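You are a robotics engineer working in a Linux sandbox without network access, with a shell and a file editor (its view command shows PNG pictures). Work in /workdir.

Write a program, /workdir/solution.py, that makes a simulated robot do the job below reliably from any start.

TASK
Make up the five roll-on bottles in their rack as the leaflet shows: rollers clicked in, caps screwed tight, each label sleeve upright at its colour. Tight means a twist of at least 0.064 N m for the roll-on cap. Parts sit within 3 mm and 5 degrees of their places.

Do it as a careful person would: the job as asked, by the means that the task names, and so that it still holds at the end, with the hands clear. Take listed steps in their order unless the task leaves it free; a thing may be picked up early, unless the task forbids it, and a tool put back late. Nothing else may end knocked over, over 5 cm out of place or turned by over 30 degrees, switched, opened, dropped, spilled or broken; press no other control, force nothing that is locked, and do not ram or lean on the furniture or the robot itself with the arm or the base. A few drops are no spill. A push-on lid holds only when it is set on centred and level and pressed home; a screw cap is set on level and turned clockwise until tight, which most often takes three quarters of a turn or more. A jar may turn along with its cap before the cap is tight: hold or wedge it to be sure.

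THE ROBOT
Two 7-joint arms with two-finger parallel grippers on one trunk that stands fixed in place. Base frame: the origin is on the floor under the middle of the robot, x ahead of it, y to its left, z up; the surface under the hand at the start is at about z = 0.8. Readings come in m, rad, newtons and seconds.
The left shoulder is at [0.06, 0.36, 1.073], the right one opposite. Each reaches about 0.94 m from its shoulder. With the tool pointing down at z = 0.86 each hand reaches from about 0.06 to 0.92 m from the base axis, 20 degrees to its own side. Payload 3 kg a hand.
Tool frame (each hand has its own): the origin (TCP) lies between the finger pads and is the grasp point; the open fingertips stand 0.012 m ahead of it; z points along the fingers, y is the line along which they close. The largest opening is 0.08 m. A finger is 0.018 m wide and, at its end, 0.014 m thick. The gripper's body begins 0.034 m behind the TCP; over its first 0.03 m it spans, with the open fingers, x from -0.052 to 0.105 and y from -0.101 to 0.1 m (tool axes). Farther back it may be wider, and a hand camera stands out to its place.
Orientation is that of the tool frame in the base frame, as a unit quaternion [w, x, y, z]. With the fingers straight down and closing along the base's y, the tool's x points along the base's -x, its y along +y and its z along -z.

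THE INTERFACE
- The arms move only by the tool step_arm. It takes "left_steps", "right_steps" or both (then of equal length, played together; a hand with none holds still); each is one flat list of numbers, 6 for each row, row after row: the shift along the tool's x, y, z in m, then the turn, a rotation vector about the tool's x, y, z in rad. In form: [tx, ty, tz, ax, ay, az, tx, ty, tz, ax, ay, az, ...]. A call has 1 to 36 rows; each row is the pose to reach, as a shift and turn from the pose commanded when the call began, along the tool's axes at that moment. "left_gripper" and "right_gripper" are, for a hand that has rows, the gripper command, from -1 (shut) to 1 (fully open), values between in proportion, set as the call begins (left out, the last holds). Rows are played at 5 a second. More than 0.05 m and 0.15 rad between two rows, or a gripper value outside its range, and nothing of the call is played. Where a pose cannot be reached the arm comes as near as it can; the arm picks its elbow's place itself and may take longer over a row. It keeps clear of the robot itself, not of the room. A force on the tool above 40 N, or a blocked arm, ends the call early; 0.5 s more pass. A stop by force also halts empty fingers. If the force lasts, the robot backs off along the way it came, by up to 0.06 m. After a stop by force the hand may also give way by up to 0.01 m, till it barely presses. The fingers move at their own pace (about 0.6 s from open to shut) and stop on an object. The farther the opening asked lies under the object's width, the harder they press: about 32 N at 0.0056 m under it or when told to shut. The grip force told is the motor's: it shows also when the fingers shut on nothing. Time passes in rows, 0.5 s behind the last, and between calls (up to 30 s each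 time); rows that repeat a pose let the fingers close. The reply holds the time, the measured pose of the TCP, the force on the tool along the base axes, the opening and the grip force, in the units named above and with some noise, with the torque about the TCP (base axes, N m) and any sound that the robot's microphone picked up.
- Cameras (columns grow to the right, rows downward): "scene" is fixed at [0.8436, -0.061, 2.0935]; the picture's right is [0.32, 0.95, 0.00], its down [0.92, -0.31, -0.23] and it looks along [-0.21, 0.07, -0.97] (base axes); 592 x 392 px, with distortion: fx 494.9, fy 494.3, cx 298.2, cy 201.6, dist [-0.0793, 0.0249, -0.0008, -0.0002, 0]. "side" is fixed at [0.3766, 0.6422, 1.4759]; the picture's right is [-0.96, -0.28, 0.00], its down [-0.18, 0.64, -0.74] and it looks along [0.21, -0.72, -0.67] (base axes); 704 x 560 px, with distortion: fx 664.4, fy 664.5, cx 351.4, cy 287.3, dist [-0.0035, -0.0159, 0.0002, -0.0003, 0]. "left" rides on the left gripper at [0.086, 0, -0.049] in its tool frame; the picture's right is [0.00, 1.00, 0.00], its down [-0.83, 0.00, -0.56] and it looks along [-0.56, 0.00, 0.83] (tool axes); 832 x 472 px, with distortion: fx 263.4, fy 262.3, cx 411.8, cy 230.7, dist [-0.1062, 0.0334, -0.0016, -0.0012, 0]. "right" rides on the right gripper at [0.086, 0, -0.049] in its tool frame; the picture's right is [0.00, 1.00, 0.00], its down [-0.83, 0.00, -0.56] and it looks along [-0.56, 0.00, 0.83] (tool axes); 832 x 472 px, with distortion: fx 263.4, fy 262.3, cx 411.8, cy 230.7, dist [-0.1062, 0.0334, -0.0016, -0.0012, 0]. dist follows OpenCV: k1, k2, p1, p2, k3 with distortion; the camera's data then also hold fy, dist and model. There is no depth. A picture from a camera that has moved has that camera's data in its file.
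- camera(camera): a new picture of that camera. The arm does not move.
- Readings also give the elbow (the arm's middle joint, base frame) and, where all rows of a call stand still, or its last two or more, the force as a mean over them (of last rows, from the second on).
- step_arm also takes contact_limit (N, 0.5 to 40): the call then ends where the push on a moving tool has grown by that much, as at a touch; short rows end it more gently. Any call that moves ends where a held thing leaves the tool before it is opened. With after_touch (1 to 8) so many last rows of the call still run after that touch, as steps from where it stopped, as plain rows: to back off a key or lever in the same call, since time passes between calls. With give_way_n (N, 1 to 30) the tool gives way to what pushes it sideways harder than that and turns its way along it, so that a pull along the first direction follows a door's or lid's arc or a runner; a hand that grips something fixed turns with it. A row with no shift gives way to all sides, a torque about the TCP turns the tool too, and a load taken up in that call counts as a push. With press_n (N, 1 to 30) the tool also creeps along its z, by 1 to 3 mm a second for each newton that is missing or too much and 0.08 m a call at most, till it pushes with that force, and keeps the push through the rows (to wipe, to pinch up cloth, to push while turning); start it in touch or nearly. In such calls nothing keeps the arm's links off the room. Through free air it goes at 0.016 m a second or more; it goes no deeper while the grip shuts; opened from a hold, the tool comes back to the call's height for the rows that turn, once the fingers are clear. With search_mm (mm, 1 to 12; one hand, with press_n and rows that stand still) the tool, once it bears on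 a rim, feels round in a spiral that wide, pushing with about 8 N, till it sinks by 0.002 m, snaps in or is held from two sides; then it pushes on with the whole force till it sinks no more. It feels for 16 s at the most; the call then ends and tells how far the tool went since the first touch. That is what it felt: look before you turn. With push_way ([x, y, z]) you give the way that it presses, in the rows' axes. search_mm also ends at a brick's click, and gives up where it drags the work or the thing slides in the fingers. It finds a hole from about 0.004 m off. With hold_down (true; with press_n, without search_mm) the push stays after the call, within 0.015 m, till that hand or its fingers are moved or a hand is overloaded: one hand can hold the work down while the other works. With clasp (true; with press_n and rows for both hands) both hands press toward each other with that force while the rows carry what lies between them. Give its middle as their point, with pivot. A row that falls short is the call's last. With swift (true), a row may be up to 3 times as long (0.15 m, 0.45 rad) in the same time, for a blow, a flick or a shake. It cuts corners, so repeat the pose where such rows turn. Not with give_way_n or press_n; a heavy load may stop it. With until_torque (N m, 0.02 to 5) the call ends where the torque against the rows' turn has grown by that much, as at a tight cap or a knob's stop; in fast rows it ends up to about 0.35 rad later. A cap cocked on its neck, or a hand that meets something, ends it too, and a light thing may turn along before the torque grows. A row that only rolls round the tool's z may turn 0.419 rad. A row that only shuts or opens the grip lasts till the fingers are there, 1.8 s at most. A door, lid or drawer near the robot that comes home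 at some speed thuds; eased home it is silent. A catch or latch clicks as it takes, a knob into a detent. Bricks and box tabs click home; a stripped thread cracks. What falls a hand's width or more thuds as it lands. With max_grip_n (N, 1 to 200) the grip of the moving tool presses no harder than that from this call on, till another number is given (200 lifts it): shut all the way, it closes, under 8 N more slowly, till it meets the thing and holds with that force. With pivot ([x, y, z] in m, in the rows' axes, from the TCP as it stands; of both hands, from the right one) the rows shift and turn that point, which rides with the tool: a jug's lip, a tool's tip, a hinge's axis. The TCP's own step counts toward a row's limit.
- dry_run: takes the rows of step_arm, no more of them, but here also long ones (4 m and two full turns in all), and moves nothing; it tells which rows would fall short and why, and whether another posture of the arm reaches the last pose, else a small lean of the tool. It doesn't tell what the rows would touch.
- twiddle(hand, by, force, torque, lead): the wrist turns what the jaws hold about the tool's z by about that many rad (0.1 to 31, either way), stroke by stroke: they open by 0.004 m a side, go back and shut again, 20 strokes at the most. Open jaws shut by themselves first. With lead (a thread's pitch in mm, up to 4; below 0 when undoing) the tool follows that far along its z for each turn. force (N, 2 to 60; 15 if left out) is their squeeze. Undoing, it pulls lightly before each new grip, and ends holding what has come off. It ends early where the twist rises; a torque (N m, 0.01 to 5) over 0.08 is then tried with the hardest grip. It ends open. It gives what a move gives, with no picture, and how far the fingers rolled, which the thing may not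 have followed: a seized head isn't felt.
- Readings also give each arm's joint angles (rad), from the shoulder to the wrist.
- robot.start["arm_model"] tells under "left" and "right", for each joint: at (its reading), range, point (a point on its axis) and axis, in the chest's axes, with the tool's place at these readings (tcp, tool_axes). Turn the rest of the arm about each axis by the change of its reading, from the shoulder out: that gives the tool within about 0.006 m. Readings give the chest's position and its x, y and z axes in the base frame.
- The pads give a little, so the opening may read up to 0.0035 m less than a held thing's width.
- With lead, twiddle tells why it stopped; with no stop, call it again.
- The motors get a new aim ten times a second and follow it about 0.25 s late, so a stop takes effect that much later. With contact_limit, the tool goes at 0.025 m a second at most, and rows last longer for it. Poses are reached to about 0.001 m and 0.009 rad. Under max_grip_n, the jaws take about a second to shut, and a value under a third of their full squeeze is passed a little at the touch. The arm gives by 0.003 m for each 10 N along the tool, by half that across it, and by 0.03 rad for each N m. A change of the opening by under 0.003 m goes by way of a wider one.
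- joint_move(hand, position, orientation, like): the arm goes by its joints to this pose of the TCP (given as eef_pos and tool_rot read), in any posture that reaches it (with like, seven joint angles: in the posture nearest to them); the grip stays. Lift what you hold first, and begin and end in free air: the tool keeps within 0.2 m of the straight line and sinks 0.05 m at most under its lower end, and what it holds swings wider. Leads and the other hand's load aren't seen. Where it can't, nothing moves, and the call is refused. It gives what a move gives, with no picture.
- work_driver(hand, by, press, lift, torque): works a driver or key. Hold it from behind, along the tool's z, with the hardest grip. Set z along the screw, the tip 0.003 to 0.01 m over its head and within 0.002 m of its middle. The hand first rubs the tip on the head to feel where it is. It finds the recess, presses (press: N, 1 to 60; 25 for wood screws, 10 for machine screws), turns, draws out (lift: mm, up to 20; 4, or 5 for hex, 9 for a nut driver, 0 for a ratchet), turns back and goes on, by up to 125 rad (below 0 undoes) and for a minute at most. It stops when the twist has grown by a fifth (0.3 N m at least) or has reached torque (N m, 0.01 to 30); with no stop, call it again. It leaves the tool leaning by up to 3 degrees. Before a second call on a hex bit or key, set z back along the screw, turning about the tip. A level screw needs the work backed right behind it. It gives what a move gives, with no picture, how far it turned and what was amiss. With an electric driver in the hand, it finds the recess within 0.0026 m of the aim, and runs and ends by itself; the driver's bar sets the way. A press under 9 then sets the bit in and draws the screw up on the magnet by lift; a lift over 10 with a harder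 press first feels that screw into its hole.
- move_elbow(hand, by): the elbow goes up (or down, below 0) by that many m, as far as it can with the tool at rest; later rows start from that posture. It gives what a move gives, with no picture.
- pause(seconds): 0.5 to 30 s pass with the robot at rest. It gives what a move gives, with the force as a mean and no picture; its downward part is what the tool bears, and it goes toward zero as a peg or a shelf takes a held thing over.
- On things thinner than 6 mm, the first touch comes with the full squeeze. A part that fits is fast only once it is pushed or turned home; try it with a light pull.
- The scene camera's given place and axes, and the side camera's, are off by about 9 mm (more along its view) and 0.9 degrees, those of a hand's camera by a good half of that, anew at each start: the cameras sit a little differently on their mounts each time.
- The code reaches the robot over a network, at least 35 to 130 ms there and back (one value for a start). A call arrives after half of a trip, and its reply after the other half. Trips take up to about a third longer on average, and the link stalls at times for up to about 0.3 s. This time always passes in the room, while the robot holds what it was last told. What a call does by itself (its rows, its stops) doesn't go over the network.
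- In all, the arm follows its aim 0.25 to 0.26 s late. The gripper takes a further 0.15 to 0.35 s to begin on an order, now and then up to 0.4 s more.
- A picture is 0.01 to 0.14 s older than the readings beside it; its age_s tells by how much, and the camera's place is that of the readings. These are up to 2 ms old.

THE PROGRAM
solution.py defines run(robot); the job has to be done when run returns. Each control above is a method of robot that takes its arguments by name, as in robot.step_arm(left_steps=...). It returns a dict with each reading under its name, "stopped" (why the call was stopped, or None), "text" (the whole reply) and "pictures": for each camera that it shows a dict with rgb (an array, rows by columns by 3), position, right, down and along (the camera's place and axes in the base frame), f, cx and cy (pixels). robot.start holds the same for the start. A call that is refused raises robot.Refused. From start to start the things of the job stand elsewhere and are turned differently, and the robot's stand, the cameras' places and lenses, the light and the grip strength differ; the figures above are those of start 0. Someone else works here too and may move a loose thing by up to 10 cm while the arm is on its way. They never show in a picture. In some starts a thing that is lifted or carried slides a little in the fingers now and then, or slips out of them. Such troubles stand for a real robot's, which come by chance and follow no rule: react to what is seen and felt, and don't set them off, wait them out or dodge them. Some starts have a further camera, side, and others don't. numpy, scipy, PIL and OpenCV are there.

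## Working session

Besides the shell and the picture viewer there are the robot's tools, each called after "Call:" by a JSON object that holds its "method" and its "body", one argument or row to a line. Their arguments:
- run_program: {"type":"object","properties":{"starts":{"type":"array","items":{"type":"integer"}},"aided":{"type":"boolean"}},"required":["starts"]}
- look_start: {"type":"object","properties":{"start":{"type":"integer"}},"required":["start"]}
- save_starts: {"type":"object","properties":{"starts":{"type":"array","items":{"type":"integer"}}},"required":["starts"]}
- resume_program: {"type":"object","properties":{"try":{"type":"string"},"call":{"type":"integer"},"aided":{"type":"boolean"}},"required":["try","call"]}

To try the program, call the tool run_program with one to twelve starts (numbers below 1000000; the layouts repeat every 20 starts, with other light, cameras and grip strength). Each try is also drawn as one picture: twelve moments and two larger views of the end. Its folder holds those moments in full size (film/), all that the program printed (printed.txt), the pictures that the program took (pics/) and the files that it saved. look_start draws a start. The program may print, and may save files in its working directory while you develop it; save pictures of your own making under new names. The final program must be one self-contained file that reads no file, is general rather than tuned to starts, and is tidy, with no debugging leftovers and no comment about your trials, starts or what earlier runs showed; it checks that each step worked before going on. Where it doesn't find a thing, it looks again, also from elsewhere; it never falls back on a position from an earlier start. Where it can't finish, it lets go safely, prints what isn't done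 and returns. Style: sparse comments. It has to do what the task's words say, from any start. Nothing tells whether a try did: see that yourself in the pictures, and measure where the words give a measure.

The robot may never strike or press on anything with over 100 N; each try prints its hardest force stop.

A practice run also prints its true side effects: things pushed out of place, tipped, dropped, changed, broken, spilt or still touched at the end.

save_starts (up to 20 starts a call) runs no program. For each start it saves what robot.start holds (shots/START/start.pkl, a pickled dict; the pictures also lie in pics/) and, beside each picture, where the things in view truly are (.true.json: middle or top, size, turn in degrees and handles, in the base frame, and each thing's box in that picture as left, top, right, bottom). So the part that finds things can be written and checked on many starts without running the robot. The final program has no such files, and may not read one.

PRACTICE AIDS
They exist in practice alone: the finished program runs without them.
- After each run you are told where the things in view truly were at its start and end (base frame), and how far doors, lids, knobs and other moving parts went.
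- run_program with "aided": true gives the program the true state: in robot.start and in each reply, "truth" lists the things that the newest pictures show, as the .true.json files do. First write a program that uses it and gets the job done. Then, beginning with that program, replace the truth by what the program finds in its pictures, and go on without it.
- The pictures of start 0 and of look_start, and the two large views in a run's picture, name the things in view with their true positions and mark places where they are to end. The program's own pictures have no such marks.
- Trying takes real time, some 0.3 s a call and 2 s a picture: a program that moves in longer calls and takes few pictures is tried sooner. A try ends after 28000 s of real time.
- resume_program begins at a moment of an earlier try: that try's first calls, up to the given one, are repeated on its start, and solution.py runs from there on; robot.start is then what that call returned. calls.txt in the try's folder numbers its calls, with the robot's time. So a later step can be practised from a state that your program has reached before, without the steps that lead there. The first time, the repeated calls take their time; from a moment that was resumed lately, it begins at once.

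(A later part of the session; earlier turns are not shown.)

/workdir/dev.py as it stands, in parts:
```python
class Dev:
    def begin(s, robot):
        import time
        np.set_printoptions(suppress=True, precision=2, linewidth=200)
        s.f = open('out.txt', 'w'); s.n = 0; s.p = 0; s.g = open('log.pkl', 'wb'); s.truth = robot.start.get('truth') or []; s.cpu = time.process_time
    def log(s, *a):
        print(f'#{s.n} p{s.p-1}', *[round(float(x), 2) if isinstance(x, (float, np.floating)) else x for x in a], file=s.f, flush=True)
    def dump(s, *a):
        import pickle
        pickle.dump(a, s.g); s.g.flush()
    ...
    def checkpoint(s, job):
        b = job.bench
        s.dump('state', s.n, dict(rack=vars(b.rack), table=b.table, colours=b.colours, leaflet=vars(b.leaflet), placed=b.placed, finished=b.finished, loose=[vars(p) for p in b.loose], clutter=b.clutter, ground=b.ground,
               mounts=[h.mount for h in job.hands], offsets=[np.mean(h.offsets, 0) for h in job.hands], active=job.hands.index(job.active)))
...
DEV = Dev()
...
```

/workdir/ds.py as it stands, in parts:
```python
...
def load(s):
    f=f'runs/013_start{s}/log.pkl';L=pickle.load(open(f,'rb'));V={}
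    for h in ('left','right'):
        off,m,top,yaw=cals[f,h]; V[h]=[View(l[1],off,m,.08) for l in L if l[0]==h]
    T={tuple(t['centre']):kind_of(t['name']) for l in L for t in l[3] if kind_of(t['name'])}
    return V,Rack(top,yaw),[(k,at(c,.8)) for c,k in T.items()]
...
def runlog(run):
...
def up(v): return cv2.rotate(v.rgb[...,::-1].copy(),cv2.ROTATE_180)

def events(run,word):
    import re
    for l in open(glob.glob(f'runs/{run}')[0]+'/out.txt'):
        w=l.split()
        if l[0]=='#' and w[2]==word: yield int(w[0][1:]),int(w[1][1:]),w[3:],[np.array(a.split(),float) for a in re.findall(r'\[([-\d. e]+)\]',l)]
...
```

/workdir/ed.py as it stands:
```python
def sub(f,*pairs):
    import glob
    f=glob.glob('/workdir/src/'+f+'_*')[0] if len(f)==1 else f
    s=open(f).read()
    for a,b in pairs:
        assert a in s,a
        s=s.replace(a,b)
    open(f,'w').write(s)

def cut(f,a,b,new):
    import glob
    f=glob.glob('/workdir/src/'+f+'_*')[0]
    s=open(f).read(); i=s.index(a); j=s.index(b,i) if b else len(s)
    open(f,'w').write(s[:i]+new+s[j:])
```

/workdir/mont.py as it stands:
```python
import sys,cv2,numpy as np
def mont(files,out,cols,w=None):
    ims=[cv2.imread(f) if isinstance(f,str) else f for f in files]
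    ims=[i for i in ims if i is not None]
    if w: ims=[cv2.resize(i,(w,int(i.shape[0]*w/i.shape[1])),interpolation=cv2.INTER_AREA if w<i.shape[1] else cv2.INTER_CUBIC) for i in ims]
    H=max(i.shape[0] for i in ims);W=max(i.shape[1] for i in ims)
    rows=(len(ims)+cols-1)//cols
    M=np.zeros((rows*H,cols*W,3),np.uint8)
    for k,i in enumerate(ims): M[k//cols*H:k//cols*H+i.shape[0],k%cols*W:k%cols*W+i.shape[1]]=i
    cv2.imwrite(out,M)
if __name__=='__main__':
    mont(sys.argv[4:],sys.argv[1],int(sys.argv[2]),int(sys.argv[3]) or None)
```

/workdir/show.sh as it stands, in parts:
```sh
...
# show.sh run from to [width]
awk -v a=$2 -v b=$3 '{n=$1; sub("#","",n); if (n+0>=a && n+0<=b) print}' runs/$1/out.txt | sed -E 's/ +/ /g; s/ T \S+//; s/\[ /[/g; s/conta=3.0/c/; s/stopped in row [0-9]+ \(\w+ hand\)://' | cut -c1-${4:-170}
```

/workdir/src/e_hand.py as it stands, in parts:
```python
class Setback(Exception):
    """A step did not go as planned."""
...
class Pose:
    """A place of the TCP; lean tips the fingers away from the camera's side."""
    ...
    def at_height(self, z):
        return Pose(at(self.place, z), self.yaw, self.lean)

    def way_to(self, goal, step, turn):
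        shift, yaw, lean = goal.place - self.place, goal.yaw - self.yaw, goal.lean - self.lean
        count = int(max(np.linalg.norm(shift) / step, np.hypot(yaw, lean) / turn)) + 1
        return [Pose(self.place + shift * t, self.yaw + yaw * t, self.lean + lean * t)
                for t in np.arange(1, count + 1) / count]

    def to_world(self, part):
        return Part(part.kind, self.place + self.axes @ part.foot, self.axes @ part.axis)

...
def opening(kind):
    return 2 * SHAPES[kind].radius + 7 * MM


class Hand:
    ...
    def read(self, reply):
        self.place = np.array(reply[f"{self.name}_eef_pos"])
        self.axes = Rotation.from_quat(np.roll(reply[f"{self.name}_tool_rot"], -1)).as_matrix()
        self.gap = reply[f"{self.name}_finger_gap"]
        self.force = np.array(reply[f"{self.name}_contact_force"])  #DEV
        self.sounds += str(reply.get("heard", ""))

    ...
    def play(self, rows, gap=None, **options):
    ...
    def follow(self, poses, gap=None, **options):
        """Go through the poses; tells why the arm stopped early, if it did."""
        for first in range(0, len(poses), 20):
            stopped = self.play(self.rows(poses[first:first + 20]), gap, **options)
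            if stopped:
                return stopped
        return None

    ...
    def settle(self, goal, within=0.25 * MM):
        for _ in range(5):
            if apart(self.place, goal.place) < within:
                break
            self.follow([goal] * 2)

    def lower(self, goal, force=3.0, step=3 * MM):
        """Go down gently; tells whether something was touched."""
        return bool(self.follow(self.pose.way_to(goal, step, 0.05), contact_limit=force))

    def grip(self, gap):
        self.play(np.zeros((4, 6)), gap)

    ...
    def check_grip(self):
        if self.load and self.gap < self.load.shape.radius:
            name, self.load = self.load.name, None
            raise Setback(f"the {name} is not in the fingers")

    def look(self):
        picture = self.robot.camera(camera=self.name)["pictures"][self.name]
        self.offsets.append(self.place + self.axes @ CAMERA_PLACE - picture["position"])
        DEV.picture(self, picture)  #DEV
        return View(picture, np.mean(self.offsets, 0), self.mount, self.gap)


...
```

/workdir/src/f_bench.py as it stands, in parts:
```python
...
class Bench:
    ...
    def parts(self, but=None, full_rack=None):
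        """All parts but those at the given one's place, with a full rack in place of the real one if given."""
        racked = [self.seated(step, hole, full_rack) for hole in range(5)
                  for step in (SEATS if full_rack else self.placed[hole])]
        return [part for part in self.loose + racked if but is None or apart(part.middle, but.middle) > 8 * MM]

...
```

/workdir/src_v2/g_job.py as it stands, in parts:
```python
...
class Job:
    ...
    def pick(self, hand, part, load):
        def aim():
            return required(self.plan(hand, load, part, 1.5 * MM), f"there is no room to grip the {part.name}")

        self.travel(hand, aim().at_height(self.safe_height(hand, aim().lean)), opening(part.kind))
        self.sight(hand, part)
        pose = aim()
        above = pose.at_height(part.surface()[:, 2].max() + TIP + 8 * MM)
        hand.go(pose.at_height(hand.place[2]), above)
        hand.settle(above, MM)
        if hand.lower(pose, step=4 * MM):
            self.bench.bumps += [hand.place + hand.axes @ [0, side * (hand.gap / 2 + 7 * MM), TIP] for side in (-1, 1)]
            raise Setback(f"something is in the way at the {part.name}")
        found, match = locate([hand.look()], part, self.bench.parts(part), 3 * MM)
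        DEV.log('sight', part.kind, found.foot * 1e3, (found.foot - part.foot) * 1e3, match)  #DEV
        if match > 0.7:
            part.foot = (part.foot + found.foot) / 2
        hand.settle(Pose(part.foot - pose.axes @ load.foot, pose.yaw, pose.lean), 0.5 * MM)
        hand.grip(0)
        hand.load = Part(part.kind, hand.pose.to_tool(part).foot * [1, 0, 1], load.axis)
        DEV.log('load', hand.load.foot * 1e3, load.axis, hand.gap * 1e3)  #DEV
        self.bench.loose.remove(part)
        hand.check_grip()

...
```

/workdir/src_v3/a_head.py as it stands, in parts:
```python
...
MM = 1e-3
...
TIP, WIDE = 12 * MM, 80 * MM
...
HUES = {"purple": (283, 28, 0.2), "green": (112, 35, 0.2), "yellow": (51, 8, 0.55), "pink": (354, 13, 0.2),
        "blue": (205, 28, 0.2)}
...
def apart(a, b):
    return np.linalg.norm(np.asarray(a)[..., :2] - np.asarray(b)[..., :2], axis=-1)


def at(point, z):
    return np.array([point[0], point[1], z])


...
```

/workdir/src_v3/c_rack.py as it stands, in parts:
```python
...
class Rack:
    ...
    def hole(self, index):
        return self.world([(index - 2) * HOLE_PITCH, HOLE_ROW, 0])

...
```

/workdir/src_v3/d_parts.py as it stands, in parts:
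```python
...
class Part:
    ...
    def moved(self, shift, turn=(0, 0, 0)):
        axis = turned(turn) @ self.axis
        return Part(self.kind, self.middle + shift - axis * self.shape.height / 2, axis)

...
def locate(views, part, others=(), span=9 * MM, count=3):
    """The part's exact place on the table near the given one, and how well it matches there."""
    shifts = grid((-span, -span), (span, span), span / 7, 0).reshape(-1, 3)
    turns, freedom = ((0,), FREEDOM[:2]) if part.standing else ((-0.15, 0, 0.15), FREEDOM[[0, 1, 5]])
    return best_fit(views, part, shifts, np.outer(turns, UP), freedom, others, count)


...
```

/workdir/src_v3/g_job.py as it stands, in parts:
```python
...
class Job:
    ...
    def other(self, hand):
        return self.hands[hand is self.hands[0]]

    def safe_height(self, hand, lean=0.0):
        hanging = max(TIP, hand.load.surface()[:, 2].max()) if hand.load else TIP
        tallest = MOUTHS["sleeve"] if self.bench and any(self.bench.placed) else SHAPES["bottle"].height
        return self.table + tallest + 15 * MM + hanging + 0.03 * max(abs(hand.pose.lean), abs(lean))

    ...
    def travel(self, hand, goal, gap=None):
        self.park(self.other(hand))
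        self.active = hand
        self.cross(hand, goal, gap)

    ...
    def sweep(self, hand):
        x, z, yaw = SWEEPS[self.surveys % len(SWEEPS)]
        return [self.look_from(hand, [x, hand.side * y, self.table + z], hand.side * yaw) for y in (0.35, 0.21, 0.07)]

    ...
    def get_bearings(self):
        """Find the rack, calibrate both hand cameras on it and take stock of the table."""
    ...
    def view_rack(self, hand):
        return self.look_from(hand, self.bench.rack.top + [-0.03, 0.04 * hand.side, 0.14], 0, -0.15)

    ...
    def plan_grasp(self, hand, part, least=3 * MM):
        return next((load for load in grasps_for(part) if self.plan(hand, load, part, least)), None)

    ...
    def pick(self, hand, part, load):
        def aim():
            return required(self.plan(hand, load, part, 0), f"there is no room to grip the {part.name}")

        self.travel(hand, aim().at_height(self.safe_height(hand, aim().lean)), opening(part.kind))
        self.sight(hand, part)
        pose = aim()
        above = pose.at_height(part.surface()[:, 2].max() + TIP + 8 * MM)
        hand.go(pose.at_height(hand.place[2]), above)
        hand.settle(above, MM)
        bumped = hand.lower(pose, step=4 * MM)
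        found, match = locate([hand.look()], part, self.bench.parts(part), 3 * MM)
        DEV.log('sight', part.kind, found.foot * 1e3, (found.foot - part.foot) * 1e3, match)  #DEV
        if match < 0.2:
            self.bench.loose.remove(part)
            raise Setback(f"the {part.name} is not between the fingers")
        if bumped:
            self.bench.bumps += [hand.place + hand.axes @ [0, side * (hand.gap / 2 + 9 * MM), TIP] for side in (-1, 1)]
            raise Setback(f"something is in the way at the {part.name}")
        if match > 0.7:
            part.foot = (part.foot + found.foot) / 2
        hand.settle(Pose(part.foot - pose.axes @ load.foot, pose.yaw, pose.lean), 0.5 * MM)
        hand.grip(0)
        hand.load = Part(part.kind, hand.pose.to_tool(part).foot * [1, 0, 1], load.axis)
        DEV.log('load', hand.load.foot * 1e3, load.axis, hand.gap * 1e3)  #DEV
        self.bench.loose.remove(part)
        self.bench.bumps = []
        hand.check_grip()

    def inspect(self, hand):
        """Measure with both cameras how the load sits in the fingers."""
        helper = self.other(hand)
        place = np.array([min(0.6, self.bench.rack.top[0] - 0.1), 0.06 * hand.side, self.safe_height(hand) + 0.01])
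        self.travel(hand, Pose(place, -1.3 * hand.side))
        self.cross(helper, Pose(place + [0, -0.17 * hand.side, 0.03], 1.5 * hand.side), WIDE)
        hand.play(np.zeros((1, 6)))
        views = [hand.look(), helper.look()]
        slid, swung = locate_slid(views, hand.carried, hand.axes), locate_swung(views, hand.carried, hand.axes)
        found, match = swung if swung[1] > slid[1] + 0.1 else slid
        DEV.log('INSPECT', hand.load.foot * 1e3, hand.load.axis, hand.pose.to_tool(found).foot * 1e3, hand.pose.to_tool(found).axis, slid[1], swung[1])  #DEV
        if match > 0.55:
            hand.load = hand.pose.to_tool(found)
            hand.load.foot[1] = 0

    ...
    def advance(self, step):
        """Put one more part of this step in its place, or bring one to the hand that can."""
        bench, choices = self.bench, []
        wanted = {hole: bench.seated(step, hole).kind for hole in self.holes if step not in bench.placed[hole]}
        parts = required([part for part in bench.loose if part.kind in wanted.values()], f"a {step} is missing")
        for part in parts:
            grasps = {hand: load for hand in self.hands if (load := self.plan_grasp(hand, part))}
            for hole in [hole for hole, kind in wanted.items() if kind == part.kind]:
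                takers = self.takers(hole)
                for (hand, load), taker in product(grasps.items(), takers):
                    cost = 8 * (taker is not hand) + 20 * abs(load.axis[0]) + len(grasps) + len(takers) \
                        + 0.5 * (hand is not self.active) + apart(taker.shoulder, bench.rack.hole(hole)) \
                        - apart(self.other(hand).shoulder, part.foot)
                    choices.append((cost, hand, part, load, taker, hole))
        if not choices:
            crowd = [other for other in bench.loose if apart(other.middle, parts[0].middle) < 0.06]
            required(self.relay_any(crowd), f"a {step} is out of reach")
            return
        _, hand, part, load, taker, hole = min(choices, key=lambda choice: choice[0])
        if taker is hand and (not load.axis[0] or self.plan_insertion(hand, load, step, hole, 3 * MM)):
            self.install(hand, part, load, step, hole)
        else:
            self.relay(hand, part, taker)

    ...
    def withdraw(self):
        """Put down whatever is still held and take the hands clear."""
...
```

View /workdir/tmp/m.png

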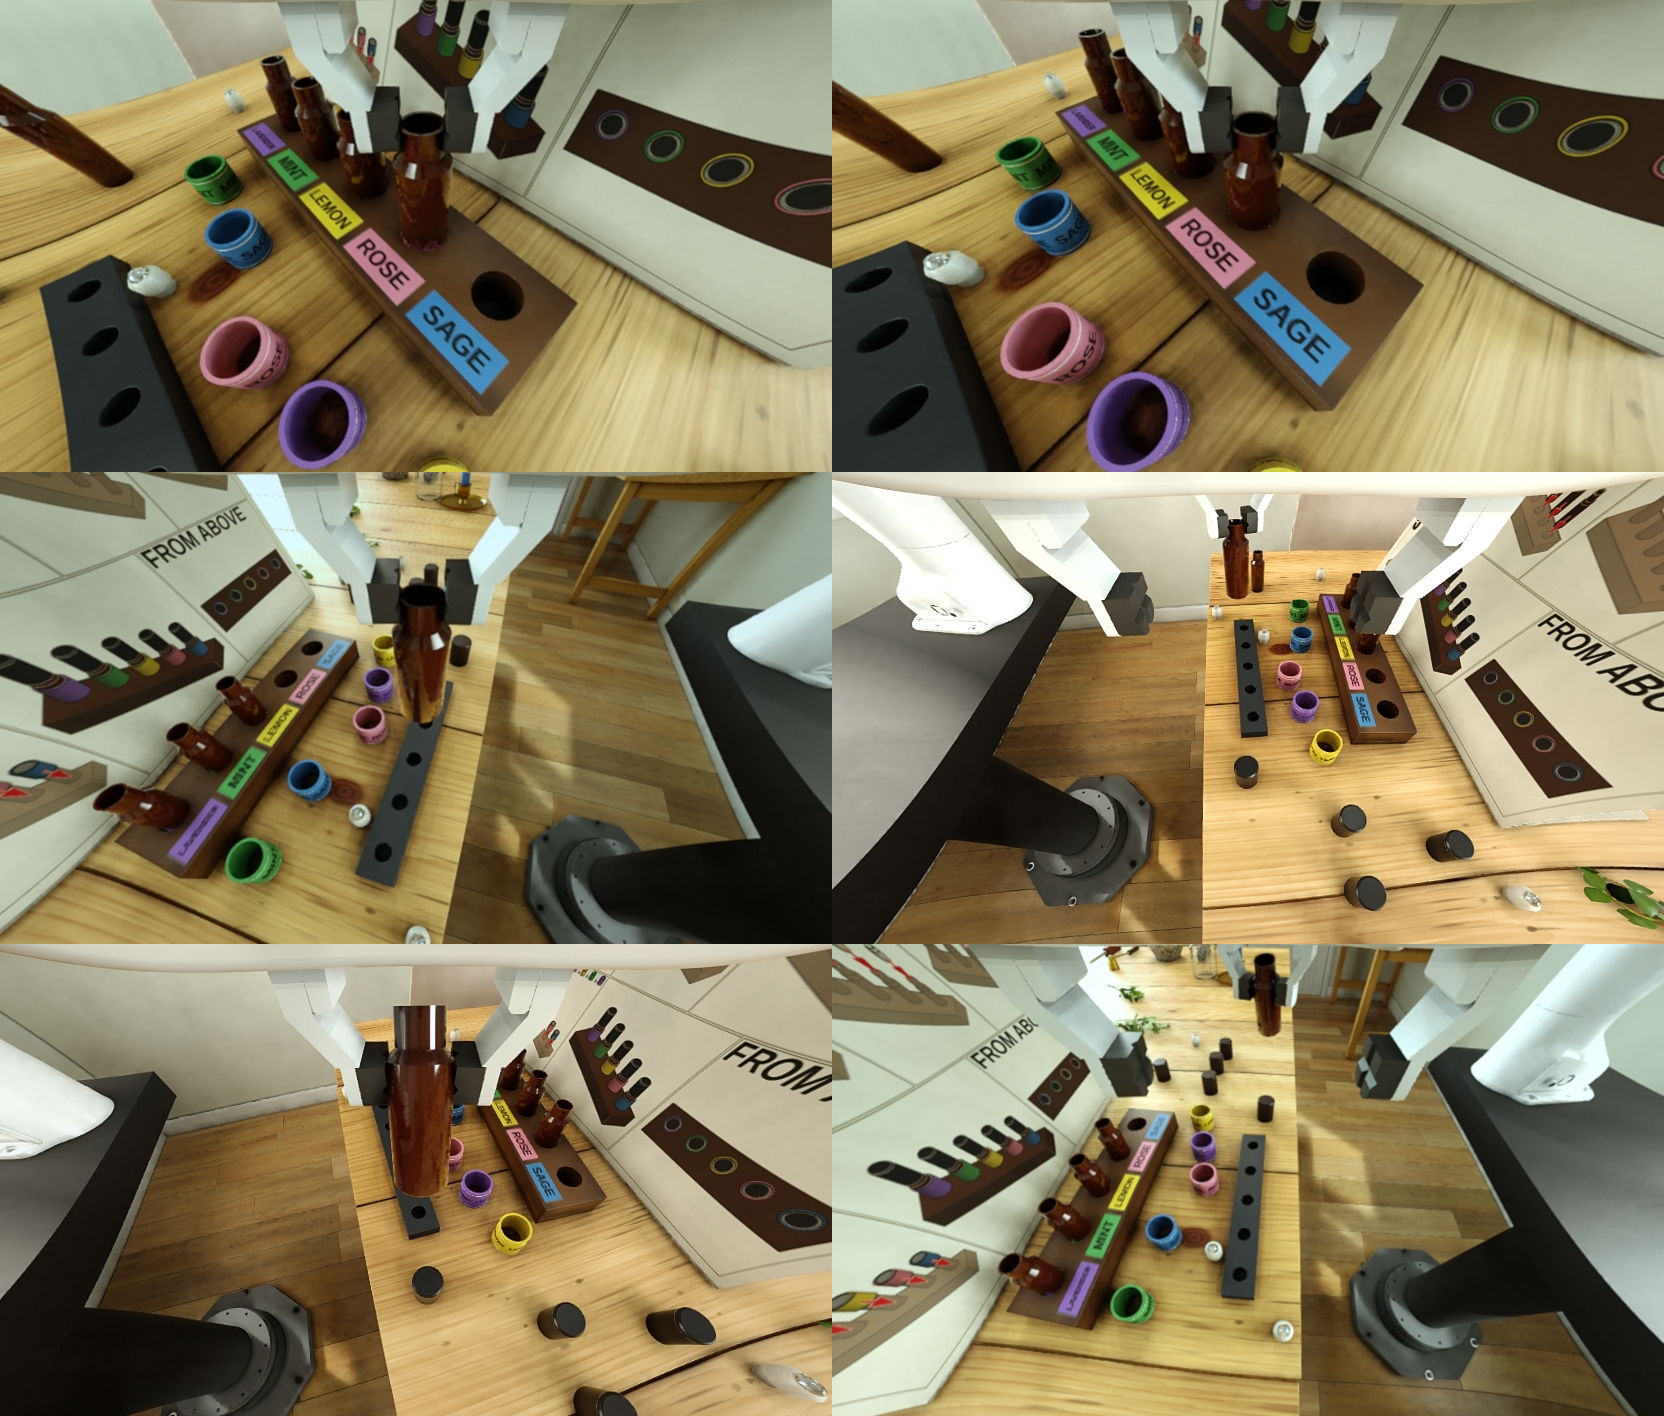

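```bash
cd /workdir && cat exp.py build.py; cat > tmp/a.py <<'E'
exec(open('ed.py').read())
sub('e',("""            raise Setback(f"the {name} is not in the fingers")
""","""            raise Setback(f"the {name} is not in the fingers")
        # Fingers that have closed further on a bottle now hold it by its neck.
        if self.load and self.load.kind == "bottle" and self.gap < 19 * MM and self.load.foot[2] < 55 * MM:
            self.load = self.load.moved(self.load.axis * -18 * MM)
"""))
cut('g','        bumped = hand.lower(pose, step=4 * MM)','        hand.grip(0)\n        hand.load = Part',"""        if hand.lower(pose, step=4 * MM):
            pose = pose.at_height(hand.place[2] + MM)
        match = locate([hand.look()], part, self.bench.parts(part), 3 * MM)[1]
        DEV.log('between', part.kind, match)  #DEV
        if match < 0.1:
            self.bench.loose.remove(part)
            raise Setback(f"the {part.name} is not between the fingers")
        if pose.to_world(load).foot[2] > part.foot[2] + 5 * MM:
            self.bench.bumps += [hand.place + hand.axes @ [0, side * (hand.gap / 2 + 9 * MM), TIP] for side in (-1, 1)]
            raise Setback(f"something is in the way at the {part.name}")
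        hand.settle(pose, 0.5 * MM)
""")
sub('g',("""        place = np.array([min(0.6, self.bench.rack.top[0] - 0.1), 0.06 * hand.side, self.safe_height(hand) + 0.01])
        self.travel(hand, Pose(place, -1.3 * hand.side))""","""        place = np.array([self.bench.rack.top[0] - 0.11, 0.06 * hand.side, self.safe_height(hand) + 0.01])
        self.travel(hand, Pose(place, -0.8 * hand.side))"""),("place + [0, -0.17 * hand.side, 0.03]","place + [0, -0.19 * hand.side, 0.03]"),
("""            crowd = [other""","""            bench.bumps = []
            crowd = [other"""))
E
python - < tmp/a.py; grep -n -A26 "def pick" src/g_job.py
```

```text
# usage: python exp.py file.py [run call] -> solution.py = dev build + STATE (last checkpoint at or before call) + file (redefines run; job=restore(robot,STATE))
import sys,glob,pickle
s=''.join(open(f).read() for f in sorted(glob.glob('src/*.py')))+open('dev.py').read()+'\n'
if len(sys.argv)>2:
    f=open(f'runs/{sys.argv[2]}/log.pkl','rb');st=None
    while f.peek():
        r=pickle.load(f)
        if r[0]=='state' and r[1]<=int(sys.argv[3]): st=r
    print('state of call',st[1]);s+=f'import pickle\nSTATE=pickle.loads({pickle.dumps(st[2])!r})\n'
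s+=open(sys.argv[1]).read()
open('solution.py','w').write(s); compile(s,'s','exec')
import sys,glob
s=''.join(open(f).read() for f in sorted(glob.glob('src/*.py')))
if 'final' in sys.argv: s=''.join(l for l in s.splitlines(True) if '#DEV' not in l)
else: s+=open('dev.py').read()
open('solution.py','w').write(s); compile(s,'s','exec'); print(len(s.splitlines()),'lines')
151:    def pick(self, hand, part, load):
152-        def aim():
153-            return required(self.plan(hand, load, part, 0), f"there is no room to grip the {part.name}")
154-
155-        self.travel(hand, aim().at_height(self.safe_height(hand, aim().lean)), opening(part.kind))
156-        self.sight(hand, part)
157-        pose = aim()
158-        above = pose.at_height(part.surface()[:, 2].max() + TIP + 8 * MM)
159-        hand.go(pose.at_height(hand.place[2]), above)
160-        hand.settle(above, MM)
161-        if hand.lower(pose, step=4 * MM):
162-            pose = pose.at_height(hand.place[2] + MM)
163-        match = locate([hand.look()], part, self.bench.parts(part), 3 * MM)[1]
164-        DEV.log('between', part.kind, match)  #DEV
165-        if match < 0.1:
166-            self.bench.loose.remove(part)
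167-            raise Setback(f"the {part.name} is not between the fingers")
168-        if pose.to_world(load).foot[2] > part.foot[2] + 5 * MM:
169-            self.bench.bumps += [hand.place + hand.axes @ [0, side * (hand.gap / 2 + 9 * MM), TIP] for side in (-1, 1)]
170-            raise Setback(f"something is in the way at the {part.name}")
171-        hand.settle(pose, 0.5 * MM)
172-        hand.grip(0)
173-        hand.load = Part(part.kind, hand.pose.to_tool(part).foot * [1, 0, 1], load.axis)
174-        DEV.log('load', hand.load.foot * 1e3, load.axis, hand.gap * 1e3)  #DEV
175-        self.bench.loose.remove(part)
176-        self.bench.bumps = []
177-        hand.check_grip()
```

```bash
cd /workdir && cat > tmp/e2.py <<'E'

def run(robot):
    DEV.begin(robot)
    job = Job(robot); job.get_bearings(); b = job.bench
    rng = np.random.default_rng(int(b.rack.top[1] * 1e6) % 9999)
    DEV.checkpoint(job)
    T0 = robot.start['truth']
    known = [p for p in b.loose if any(apart(t['centre'], p.foot) < .005 for t in T0)]
    rng.shuffle(known)
    want = ['bottle', 'roller', 'cap', 'sleeve', 'bottle', 'roller', 'cap', 'sleeve', 'sleeve']
    for w in want:
        for p in known:
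            if p in b.loose and (p.kind == w or (w == 'sleeve' and p.kind in HUES)):
                hand = job.hands[int(p.foot[1] < 0)]
                load = job.plan_grasp(hand, p)
                if load: break
        else: continue
        try:
            job.just_surveyed = True
            job.pick(hand, p, load)
            top = hand.pose.at_height(job.safe_height(hand)); goal = Pose(at(b.rack.hole(2 - hand.side), top.place[2]))
            poses = hand.pose.way_to(top, .025, .13) + top.way_to(goal, .025, .13) + [goal] * 4
            k = int(rng.integers(1, len(poses) - 5))
            hand.follow(poses[:k]); hand.load = None
            DEV.log('DROP', p.kind, p.foot * 1e3, hand.place * 1e3)
            hand.follow(poses[k:], opening(p.kind))
            hand.play(np.zeros((10, 6)))
            hand.play(np.zeros((10, 6)))
        except Setback as e:
            DEV.log('SETBACK', e)
    for k in range(3):
        job.surveys += 1
        for hand in [job.active, job.other(job.active)]:
            job.sweep(hand); job.view_rack(hand)
    job.withdraw()
    T = robot.camera(camera='scene')['truth']
    import pickle; pickle.dump(T, open('truth.pkl', 'wb'))
    DEV.checkpoint(job)
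E
python exp.py tmp/e2.py
```

```text
(no output)
```

Call:
{"method": "run_program", "body": {
  "starts": [21,22,45,27,28,39],
  "aided": true
}}

```text
start 21: the program crashed; ended at 35 s after 20 calls; force stops 0; side effects: none; picture: runs/022_start21/film.png
truly, at the start (base frame, m): bottle rack middle [0.722, 0.103, 0.814], turned -93.0 degrees; roll-on bottle middle [0.565, 0.326, 0.834], turned 81.0 degrees; purple label sleeve middle [0.616, 0.046, 0.813], turned 71.0 degrees; roll-on bottle middle [0.552, 0.405, 0.834], turned 63.0 degrees; green label sleeve middle [0.59, 0.27, 0.813], turned 176.0 degrees; roll-on bottle middle [0.623, 0.346, 0.834], turned -91.0 degrees; yellow label sleeve middle [0.624, -0.013, 0.813], turned -107.0 degrees; roll-on bottle middle [0.683, 0.273, 0.834], turned -56.0 degrees; pink label sleeve middle [0.62, 0.126, 0.813], turned -7.0 degrees; roll-on bottle middle [0.713, 0.391, 0.834], turned -126.0 degrees; blue label sleeve middle [0.641, 0.198, 0.813], turned 129.0 degrees; roller insert middle [0.56, 0.45, 0.812], turned -98.0 degrees; roll-on cap middle [0.547, -0.05, 0.816], turned 79.0 degrees; roller insert middle [0.565, -0.091, 0.812], turned 70.0 degrees; roll-on cap middle [0.643, -0.306, 0.816], turned 115.0 degrees; roller insert middle [0.68, -0.06, 0.812], turned 76.0 degrees
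truly, at the end (base frame, m): bottle rack middle [0.744, 0.137, 0.814], turned -94.0 degrees; roll-on bottle middle [0.565, 0.326, 0.834], turned 81.0 degrees; purple label sleeve middle [0.616, 0.046, 0.813], turned 71.0 degrees; roll-on bottle middle [0.552, 0.405, 0.834], turned 63.0 degrees; green label sleeve middle [0.59, 0.27, 0.813], turned 176.0 degrees; roll-on bottle middle [0.623, 0.346, 0.834], turned -91.0 degrees; yellow label sleeve middle [0.624, -0.013, 0.813], turned -107.0 degrees; roll-on bottle middle [0.683, 0.273, 0.834], turned -56.0 degrees; pink label sleeve middle [0.62, 0.126, 0.813], turned -7.0 degrees; roll-on bottle middle [0.713, 0.391, 0.834], turned -126.0 degrees; blue label sleeve middle [0.641, 0.198, 0.813], turned 129.0 degrees; roller insert middle [0.56, 0.45, 0.812], turned -98.0 degrees; roll-on cap middle [0.547, -0.05, 0.816], turned 79.0 degrees; roller insert middle [0.565, -0.091, 0.812], turned 70.0 degrees; roll-on cap middle [0.643, -0.306, 0.816], turned 115.0 degrees; roller insert middle [0.68, -0.06, 0.812], turned 76.0 degrees
Traceback (most recent call last):
  File "solution.py", line 1468, in run
    job = Job(robot); job.get_bearings(); b = job.bench
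                      ~~~~~~~~~~~~~~~~^^
  File "solution.py", line 1002, in get_bearings
    raise Setback("the views of the rack do not agree")
<run_path>.Setback: the views of the rack do not agree

start 22: the program ran to its end; ended at 376 s after 214 calls; force stops 0; side effects: none; picture: runs/022_start22/film.png
truly, at the start (base frame, m): bottle rack middle [0.733, -0.029, 0.814], turned -88.0 degrees; roll-on bottle middle [0.55, 0.226, 0.834], turned -136.0 degrees; purple label sleeve middle [0.62, -0.062, 0.813], turned 156.0 degrees; roll-on bottle middle [0.582, 0.28, 0.834], turned 26.0 degrees; green label sleeve middle [0.617, 0.11, 0.813], turned -89.0 degrees; roll-on bottle middle [0.607, 0.228, 0.834], turned 55.0 degrees; yellow label sleeve middle [0.554, -0.155, 0.813], turned 18.0 degrees; roll-on bottle middle [0.72, 0.163, 0.834], turned -82.0 degrees; pink label sleeve middle [0.635, -0.004, 0.813], turned -77.0 degrees; roll-on bottle middle [0.681, 0.213, 0.834], turned 109.0 degrees; blue label sleeve middle [0.642, 0.048, 0.813], turned -85.0 degrees; roller insert middle [0.67, -0.078, 0.812], turned 145.0 degrees; roll-on cap middle [0.535, -0.229, 0.816], turned -104.0 degrees; roller insert middle [0.57, 0.164, 0.812], turned -98.0 degrees; roll-on cap middle [0.578, -0.262, 0.816], turned 91.0 degrees; roller insert middle [0.706, 0.26, 0.812], turned 163.0 degrees
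truly, at the end (base frame, m): bottle rack middle [0.733, -0.029, 0.814], turned -88.0 degrees; roll-on bottle middle [0.664, -0.02, 0.812], turned -129.0 degrees; purple label sleeve middle [0.62, -0.062, 0.813], turned 156.0 degrees; roll-on bottle middle [0.582, 0.28, 0.834], turned 26.0 degrees; green label sleeve middle [0.638, 0.08, 0.813], turned -85.0 degrees; roll-on bottle middle [0.607, 0.228, 0.834], turned 55.0 degrees; yellow label sleeve middle [0.554, -0.155, 0.813], turned 18.0 degrees; roll-on bottle middle [0.72, 0.163, 0.834], turned -82.0 degrees; pink label sleeve middle [0.618, -0.016, 0.813], turned -82.0 degrees; roll-on bottle middle [0.776, 0.103, 0.812], turned 3.0 degrees; blue label sleeve middle [0.733, 0.022, 0.841], turned -32.0 degrees; roller insert middle [0.652, -0.069, 0.808], turned 66.0 degrees; roll-on cap middle [0.546, -0.221, 0.816], turned -103.0 degrees; roller insert middle [0.57, 0.164, 0.812], turned -98.0 degrees; roll-on cap middle [0.579, -0.24, 0.812], turned 0.0 degrees; roller insert middle [0.69, 0.165, 0.808], turned -142.0 degrees

start 45: the program ran to its end; ended at 355 s after 198 calls; force stops 0; side effects: none; picture: runs/022_start45/film.png
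truly, at the start (base frame, m): bottle rack middle [0.721, -0.028, 0.814], turned -92.0 degrees; roll-on bottle middle [0.593, 0.142, 0.834], turned 129.0 degrees; purple label sleeve middle [0.626, -0.058, 0.813], turned -85.0 degrees; roll-on bottle middle [0.563, 0.328, 0.834], turned 69.0 degrees; green label sleeve middle [0.655, 0.142, 0.813], turned 6.0 degrees; roll-on bottle middle [0.635, 0.273, 0.834], turned 142.0 degrees; yellow label sleeve middle [0.65, -0.122, 0.813], turned 173.0 degrees; roll-on bottle middle [0.703, 0.187, 0.834], turned 59.0 degrees; pink label sleeve middle [0.64, 0.004, 0.813], turned -77.0 degrees; roll-on bottle middle [0.749, 0.179, 0.834], turned -2.0 degrees; blue label sleeve middle [0.619, 0.066, 0.813], turned -119.0 degrees; roller insert middle [0.682, 0.347, 0.812], turned -99.0 degrees; roll-on cap middle [0.637, -0.262, 0.816], turned -105.0 degrees; roller insert middle [0.593, -0.163, 0.812], turned 173.0 degrees; roll-on cap middle [0.645, -0.32, 0.816], turned -180.0 degrees; roller insert middle [0.583, 0.213, 0.812], turned 37.0 degrees
truly, at the end (base frame, m): bottle rack middle [0.721, -0.028, 0.814], turned -92.0 degrees; roll-on bottle middle [0.593, 0.142, 0.834], turned 129.0 degrees; purple label sleeve middle [0.625, -0.057, 0.813], turned -85.0 degrees; roll-on bottle middle [0.563, 0.328, 0.834], turned 69.0 degrees; green label sleeve middle [0.666, 0.097, 0.815], turned 82.0 degrees; roll-on bottle middle [0.7, 0.012, 0.84], turned 178.0 degrees; yellow label sleeve middle [0.65, -0.122, 0.813], turned 173.0 degrees; roll-on bottle middle [0.778, 0.045, 0.812], turned 2.0 degrees; pink label sleeve middle [0.635, 0.005, 0.813], turned -73.0 degrees; roll-on bottle middle [0.749, 0.179, 0.834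], turned -2.0 degrees; blue label sleeve middle [0.627, 0.061, 0.813], turned -121.0 degrees; roller insert middle [0.729, 0.019, 0.816], turned -46.0 degrees; roll-on cap middle [0.71, -0.113, 0.844], turned -81.0 degrees; roller insert middle [0.593, -0.163, 0.812], turned 173.0 degrees; roll-on cap middle [0.613, -0.229, 0.812], turned 151.0 degrees; roller insert middle [0.658, 0.01, 0.808], turned 12.0 degrees

start 27: the program ran to its end; ended at 349 s after 195 calls; force stops 0; side effects: none; picture: runs/022_start27/film.png
truly, at the start (base frame, m): bottle rack middle [0.736, 0.039, 0.814], turned -90.0 degrees; roll-on bottle middle [0.596, 0.321, 0.834], turned -111.0 degrees; purple label sleeve middle [0.628, -0.018, 0.813], turned -95.0 degrees; roll-on bottle middle [0.54, 0.246, 0.834], turned -137.0 degrees; green label sleeve middle [0.609, 0.196, 0.813], turned -90.0 degrees; roll-on bottle middle [0.597, 0.262, 0.834], turned 47.0 degrees; yellow label sleeve middle [0.624, -0.075, 0.813], turned -121.0 degrees; roll-on bottle middle [0.672, 0.273, 0.834], turned -51.0 degrees; pink label sleeve middle [0.615, 0.049, 0.813], turned 164.0 degrees; roll-on bottle middle [0.744, 0.234, 0.834], turned -142.0 degrees; blue label sleeve middle [0.656, 0.16, 0.813], turned -81.0 degrees; roller insert middle [0.562, 0.197, 0.812], turned 161.0 degrees; roll-on cap middle [0.599, -0.179, 0.816], turned 155.0 degrees; roller insert middle [0.683, 0.227, 0.812], turned -92.0 degrees; roll-on cap middle [0.588, -0.348, 0.816], turned -70.0 degrees; roller insert middle [0.574, -0.064, 0.812], turned 128.0 degrees
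truly, at the end (base frame, m): bottle rack middle [0.737, 0.039, 0.814], turned -91.0 degrees; roll-on bottle middle [0.596, 0.321, 0.834], turned -111.0 degrees; purple label sleeve middle [0.688, -0.008, 0.813], turned -106.0 degrees; roll-on bottle middle [0.54, 0.246, 0.834], turned -137.0 degrees; green label sleeve middle [0.609, 0.196, 0.813], turned -90.0 degrees; roll-on bottle middle [0.635, 0.216, 0.834], turned 55.0 degrees; yellow label sleeve middle [0.624, -0.075, 0.813], turned -121.0 degrees; roll-on bottle middle [0.672, 0.273, 0.834], turned -51.0 degrees; pink label sleeve middle [0.623, 0.046, 0.813], turned 165.0 degrees; roll-on bottle middle [0.743, 0.234, 0.834], turned -143.0 degrees; blue label sleeve middle [0.666, 0.152, 0.813], turned -78.0 degrees; roller insert middle [0.658, 0.125, 0.808], turned 82.0 degrees; roll-on cap middle [0.685, -0.09, 0.812], turned 178.0 degrees; roller insert middle [0.683, 0.227, 0.812], turned -92.0 degrees; roll-on cap middle [0.615, -0.289, 0.816], turned -69.0 degrees; roller insert middle [0.643, -0.053, 0.808], turned 58.0 degrees

start 28: the program ran to its end; ended at 352 s after 198 calls; force stops 0; side effects: none; picture: runs/022_start28/film.png
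truly, at the start (base frame, m): bottle rack middle [0.731, -0.003, 0.814], turned -89.0 degrees; roll-on bottle middle [0.584, 0.294, 0.834], turned 133.0 degrees; purple label sleeve middle [0.659, -0.055, 0.813], turned -81.0 degrees; roll-on bottle middle [0.537, 0.291, 0.834], turned -95.0 degrees; green label sleeve middle [0.545, 0.153, 0.813], turned 27.0 degrees; roll-on bottle middle [0.692, 0.314, 0.834], turned 168.0 degrees; yellow label sleeve middle [0.649, -0.149, 0.813], turned -64.0 degrees; roll-on bottle middle [0.669, 0.218, 0.834], turned -98.0 degrees; pink label sleeve middle [0.651, 0.007, 0.813], turned 71.0 degrees; roll-on bottle middle [0.767, 0.249, 0.834], turned -74.0 degrees; blue label sleeve middle [0.646, 0.166, 0.813], turned -54.0 degrees; roller insert middle [0.713, -0.201, 0.812], turned 67.0 degrees; roll-on cap middle [0.555, -0.154, 0.816], turned -8.0 degrees; roller insert middle [0.753, 0.176, 0.812], turned -123.0 degrees; roll-on cap middle [0.608, -0.374, 0.816], turned -5.0 degrees; roller insert middle [0.646, 0.051, 0.812], turned -18.0 degrees
truly, at the end (base frame, m): bottle rack middle [0.731, -0.003, 0.814], turned -89.0 degrees; roll-on bottle middle [0.584, 0.294, 0.834], turned 133.0 degrees; purple label sleeve middle [0.715, -0.053, 0.841], turned -85.0 degrees; roll-on bottle middle [0.703, 0.114, 0.84], turned -163.0 degrees; green label sleeve middle [0.545, 0.153, 0.813], turned 27.0 degrees; roll-on bottle middle [0.738, 0.025, 0.84], turned -179.0 degrees; yellow label sleeve middle [0.649, -0.149, 0.813], turned -64.0 degrees; roll-on bottle middle [0.669, 0.218, 0.834], turned -98.0 degrees; pink label sleeve middle [0.681, 0.022, 0.813], turned 71.0 degrees; roll-on bottle middle [0.767,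 0.249, 0.834], turned -74.0 degrees; blue label sleeve middle [0.659, 0.154, 0.813], turned -64.0 degrees; roller insert middle [0.767, -0.168, 0.808], turned -30.0 degrees; roll-on cap middle [0.555, -0.154, 0.816], turned -8.0 degrees; roller insert middle [0.753, 0.176, 0.812], turned -123.0 degrees; roll-on cap middle [0.69, -0.171, 0.816], turned -5.0 degrees; roller insert middle [0.663, 0.059, 0.808], turned -43.0 degrees

start 39: the program ran to its end; ended at 313 s after 179 calls; force stops 0; side effects: none; picture: runs/022_start39/film.png
truly, at the start (base frame, m): bottle rack middle [0.728, 0.1, 0.814], turned -90.0 degrees; roll-on bottle middle [0.623, 0.282, 0.834], turned -88.0 degrees; purple label sleeve middle [0.642, 0.048, 0.813], turned -84.0 degrees; roll-on bottle middle [0.554, 0.354, 0.834], turned 149.0 degrees; green label sleeve middle [0.656, 0.222, 0.813], turned 106.0 degrees; roll-on bottle middle [0.755, 0.298, 0.834], turned 13.0 degrees; yellow label sleeve middle [0.677, -0.086, 0.813], turned -105.0 degrees; roll-on bottle middle [0.65, 0.337, 0.834], turned -125.0 degrees; pink label sleeve middle [0.636, 0.103, 0.813], turned -87.0 degrees; roll-on bottle middle [0.686, 0.39, 0.834], turned 136.0 degrees; blue label sleeve middle [0.606, 0.184, 0.813], turned -80.0 degrees; roller insert middle [0.511, 0.026, 0.812], turned 91.0 degrees; roll-on cap middle [0.549, -0.07, 0.816], turned -33.0 degrees; roller insert middle [0.547, 0.295, 0.812], turned 180.0 degrees; roll-on cap middle [0.608, -0.069, 0.816], turned -20.0 degrees; roller insert middle [0.545, -0.163, 0.812], turned -1.0 degrees
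truly, at the end (base frame, m): bottle rack middle [0.728, 0.1, 0.814], turned -90.0 degrees; roll-on bottle middle [0.628, 0.203, 0.812], turned -86.0 degrees; purple label sleeve middle [0.642, 0.048, 0.813], turned -84.0 degrees; roll-on bottle middle [0.554, 0.354, 0.834], turned 149.0 degrees; green label sleeve middle [0.615, 0.239, 0.813], turned 85.0 degrees; roll-on bottle middle [0.755, 0.298, 0.834], turned 13.0 degrees; yellow label sleeve middle [0.677, -0.087, 0.813], turned -104.0 degrees; roll-on bottle middle [0.65, 0.337, 0.834], turned -125.0 degrees; pink label sleeve middle [0.636, 0.103, 0.813], turned -87.0 degrees; roll-on bottle middle [0.686, 0.39, 0.834], turned 136.0 degrees; blue label sleeve middle [0.702, 0.153, 0.841], turned -103.0 degrees; roller insert middle [0.511, 0.026, 0.812], turned 91.0 degrees; roll-on cap middle [0.704, 0.024, 0.844], turned -16.0 degrees; roller insert middle [0.674, 0.193, 0.808], turned -139.0 degrees; roll-on cap middle [0.657, -0.056, 0.812], turned 26.0 degrees; roller insert middle [0.696, -0.003, 0.836], turned -4.0 degrees
```

```bash
cd /workdir; cat > tmp/a.py <<'E'
exec(open('ds.py').read())
ims=[]
for s in (22,45,27,28,39):
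    P,S=runlog(f'022_start{s}');T=pickle.load(open(f'runs/022_start{s}/truth.pkl','rb'))
    print(s,len(P),[(w[0],int(a[1][2])) for n,p,w,a in events(f'022_start{s}','DROP')])
    for t in T:
        if t['tilt']>3 or (t['centre'][2]>.836): print('   ',t['name'],t['centre'],t['yaw'],t['tilt'])
    ims+=[up(P[-6]),up(P[-1])]
mont(ims,'tmp/m.png',2)
print(T[1])
E
python - < tmp/a.py; grep -h -o "heard: [a-z, ]*\|stopped in row [^C]*" runs/022*/out.txt | sed -E 's/row [0-9]+//' | cut -c1-150 | sort | uniq -c
```

```text
22 66 [('bottle', 931), ('roller', 882), ('cap', 906), ('green', 908), ('bottle', 929), ('roller', 903), ('cap', 843), ('blue', 905)]
    roll-on bottle [0.664, -0.02, 0.812] -129.0 90
    roll-on bottle [0.776, 0.103, 0.812] 3.0 90
    blue label sleeve [0.733, 0.022, 0.841] -32.0 0
    roller insert [0.652, -0.069, 0.808] 66.0 90
    roll-on cap [0.579, -0.24, 0.812] 0.0 90
    roller insert [0.69, 0.165, 0.808] -142.0 90
45 58 [('bottle', 930), ('roller', 902), ('cap', 906), ('green', 906), ('bottle', 929), ('roller', 903), ('cap', 905), ('purple', 886), ('blue', 866)]
    green label sleeve [0.666, 0.097, 0.815] 82.0 90
    roll-on bottle [0.7, 0.012, 0.84] 178.0 90
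    roll-on bottle [0.778, 0.045, 0.812] 2.0 90
    roller insert [0.729, 0.019, 0.816] -46.0 90
    roll-on cap [0.71, -0.113, 0.844] -81.0 0
    roll-on cap [0.613, -0.229, 0.812] 151.0 90
    roller insert [0.658, 0.01, 0.808] 12.0 90
27 58 [('bottle', 868), ('roller', 902), ('cap', 906), ('blue', 885), ('bottle', 931), ('roller', 902), ('cap', 906), ('purple', 907), ('pink', 886)]
    roller insert [0.658, 0.125, 0.808] 82.0 90
    roll-on cap [0.685, -0.09, 0.812] 178.0 90
    roller insert [0.643, -0.053, 0.808] 58.0 90
28 58 [('bottle', 928), ('roller', 903), ('cap', 865), ('blue', 905), ('bottle', 931), ('roller', 903), ('cap', 905), ('purple', 906), ('pink', 905)]
    purple label sleeve [0.715, -0.053, 0.841] -85.0 0
    roll-on bottle [0.703, 0.114, 0.84] -163.0 90
    roll-on bottle [0.738, 0.025, 0.84] -179.0 90
    roller insert [0.767, -0.168, 0.808] -30.0 90
    roller insert [0.663, 0.059, 0.808] -43.0 90
39 57 [('bottle', 930), ('roller', 903), ('cap', 908), ('bottle', 888), ('roller', 902), ('cap', 906), ('blue', 918)]
    roll-on bottle [0.628, 0.203, 0.812] -86.0 90
    blue label sleeve [0.702, 0.153, 0.841] -103.0 0
    roll-on cap [0.704, 0.024, 0.844] -16.0 0
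    roller insert [0.674, 0.193, 0.808] -139.0 90
    roll-on cap [0.657, -0.056, 0.812] 26.0 90
    roller insert [0.696, -0.003, 0.836] -4.0 90
{'name': 'roll-on bottle', 'centre': [0.628, 0.203, 0.812], 'size': [0.024, 0.024, 0.068], 'yaw': -86.0, 'tilt': 90, 'foot_top_z': [0.798, 0.826]}
      9 stopped in  (left hand): 
      1 stopped in  (right hand): 
```

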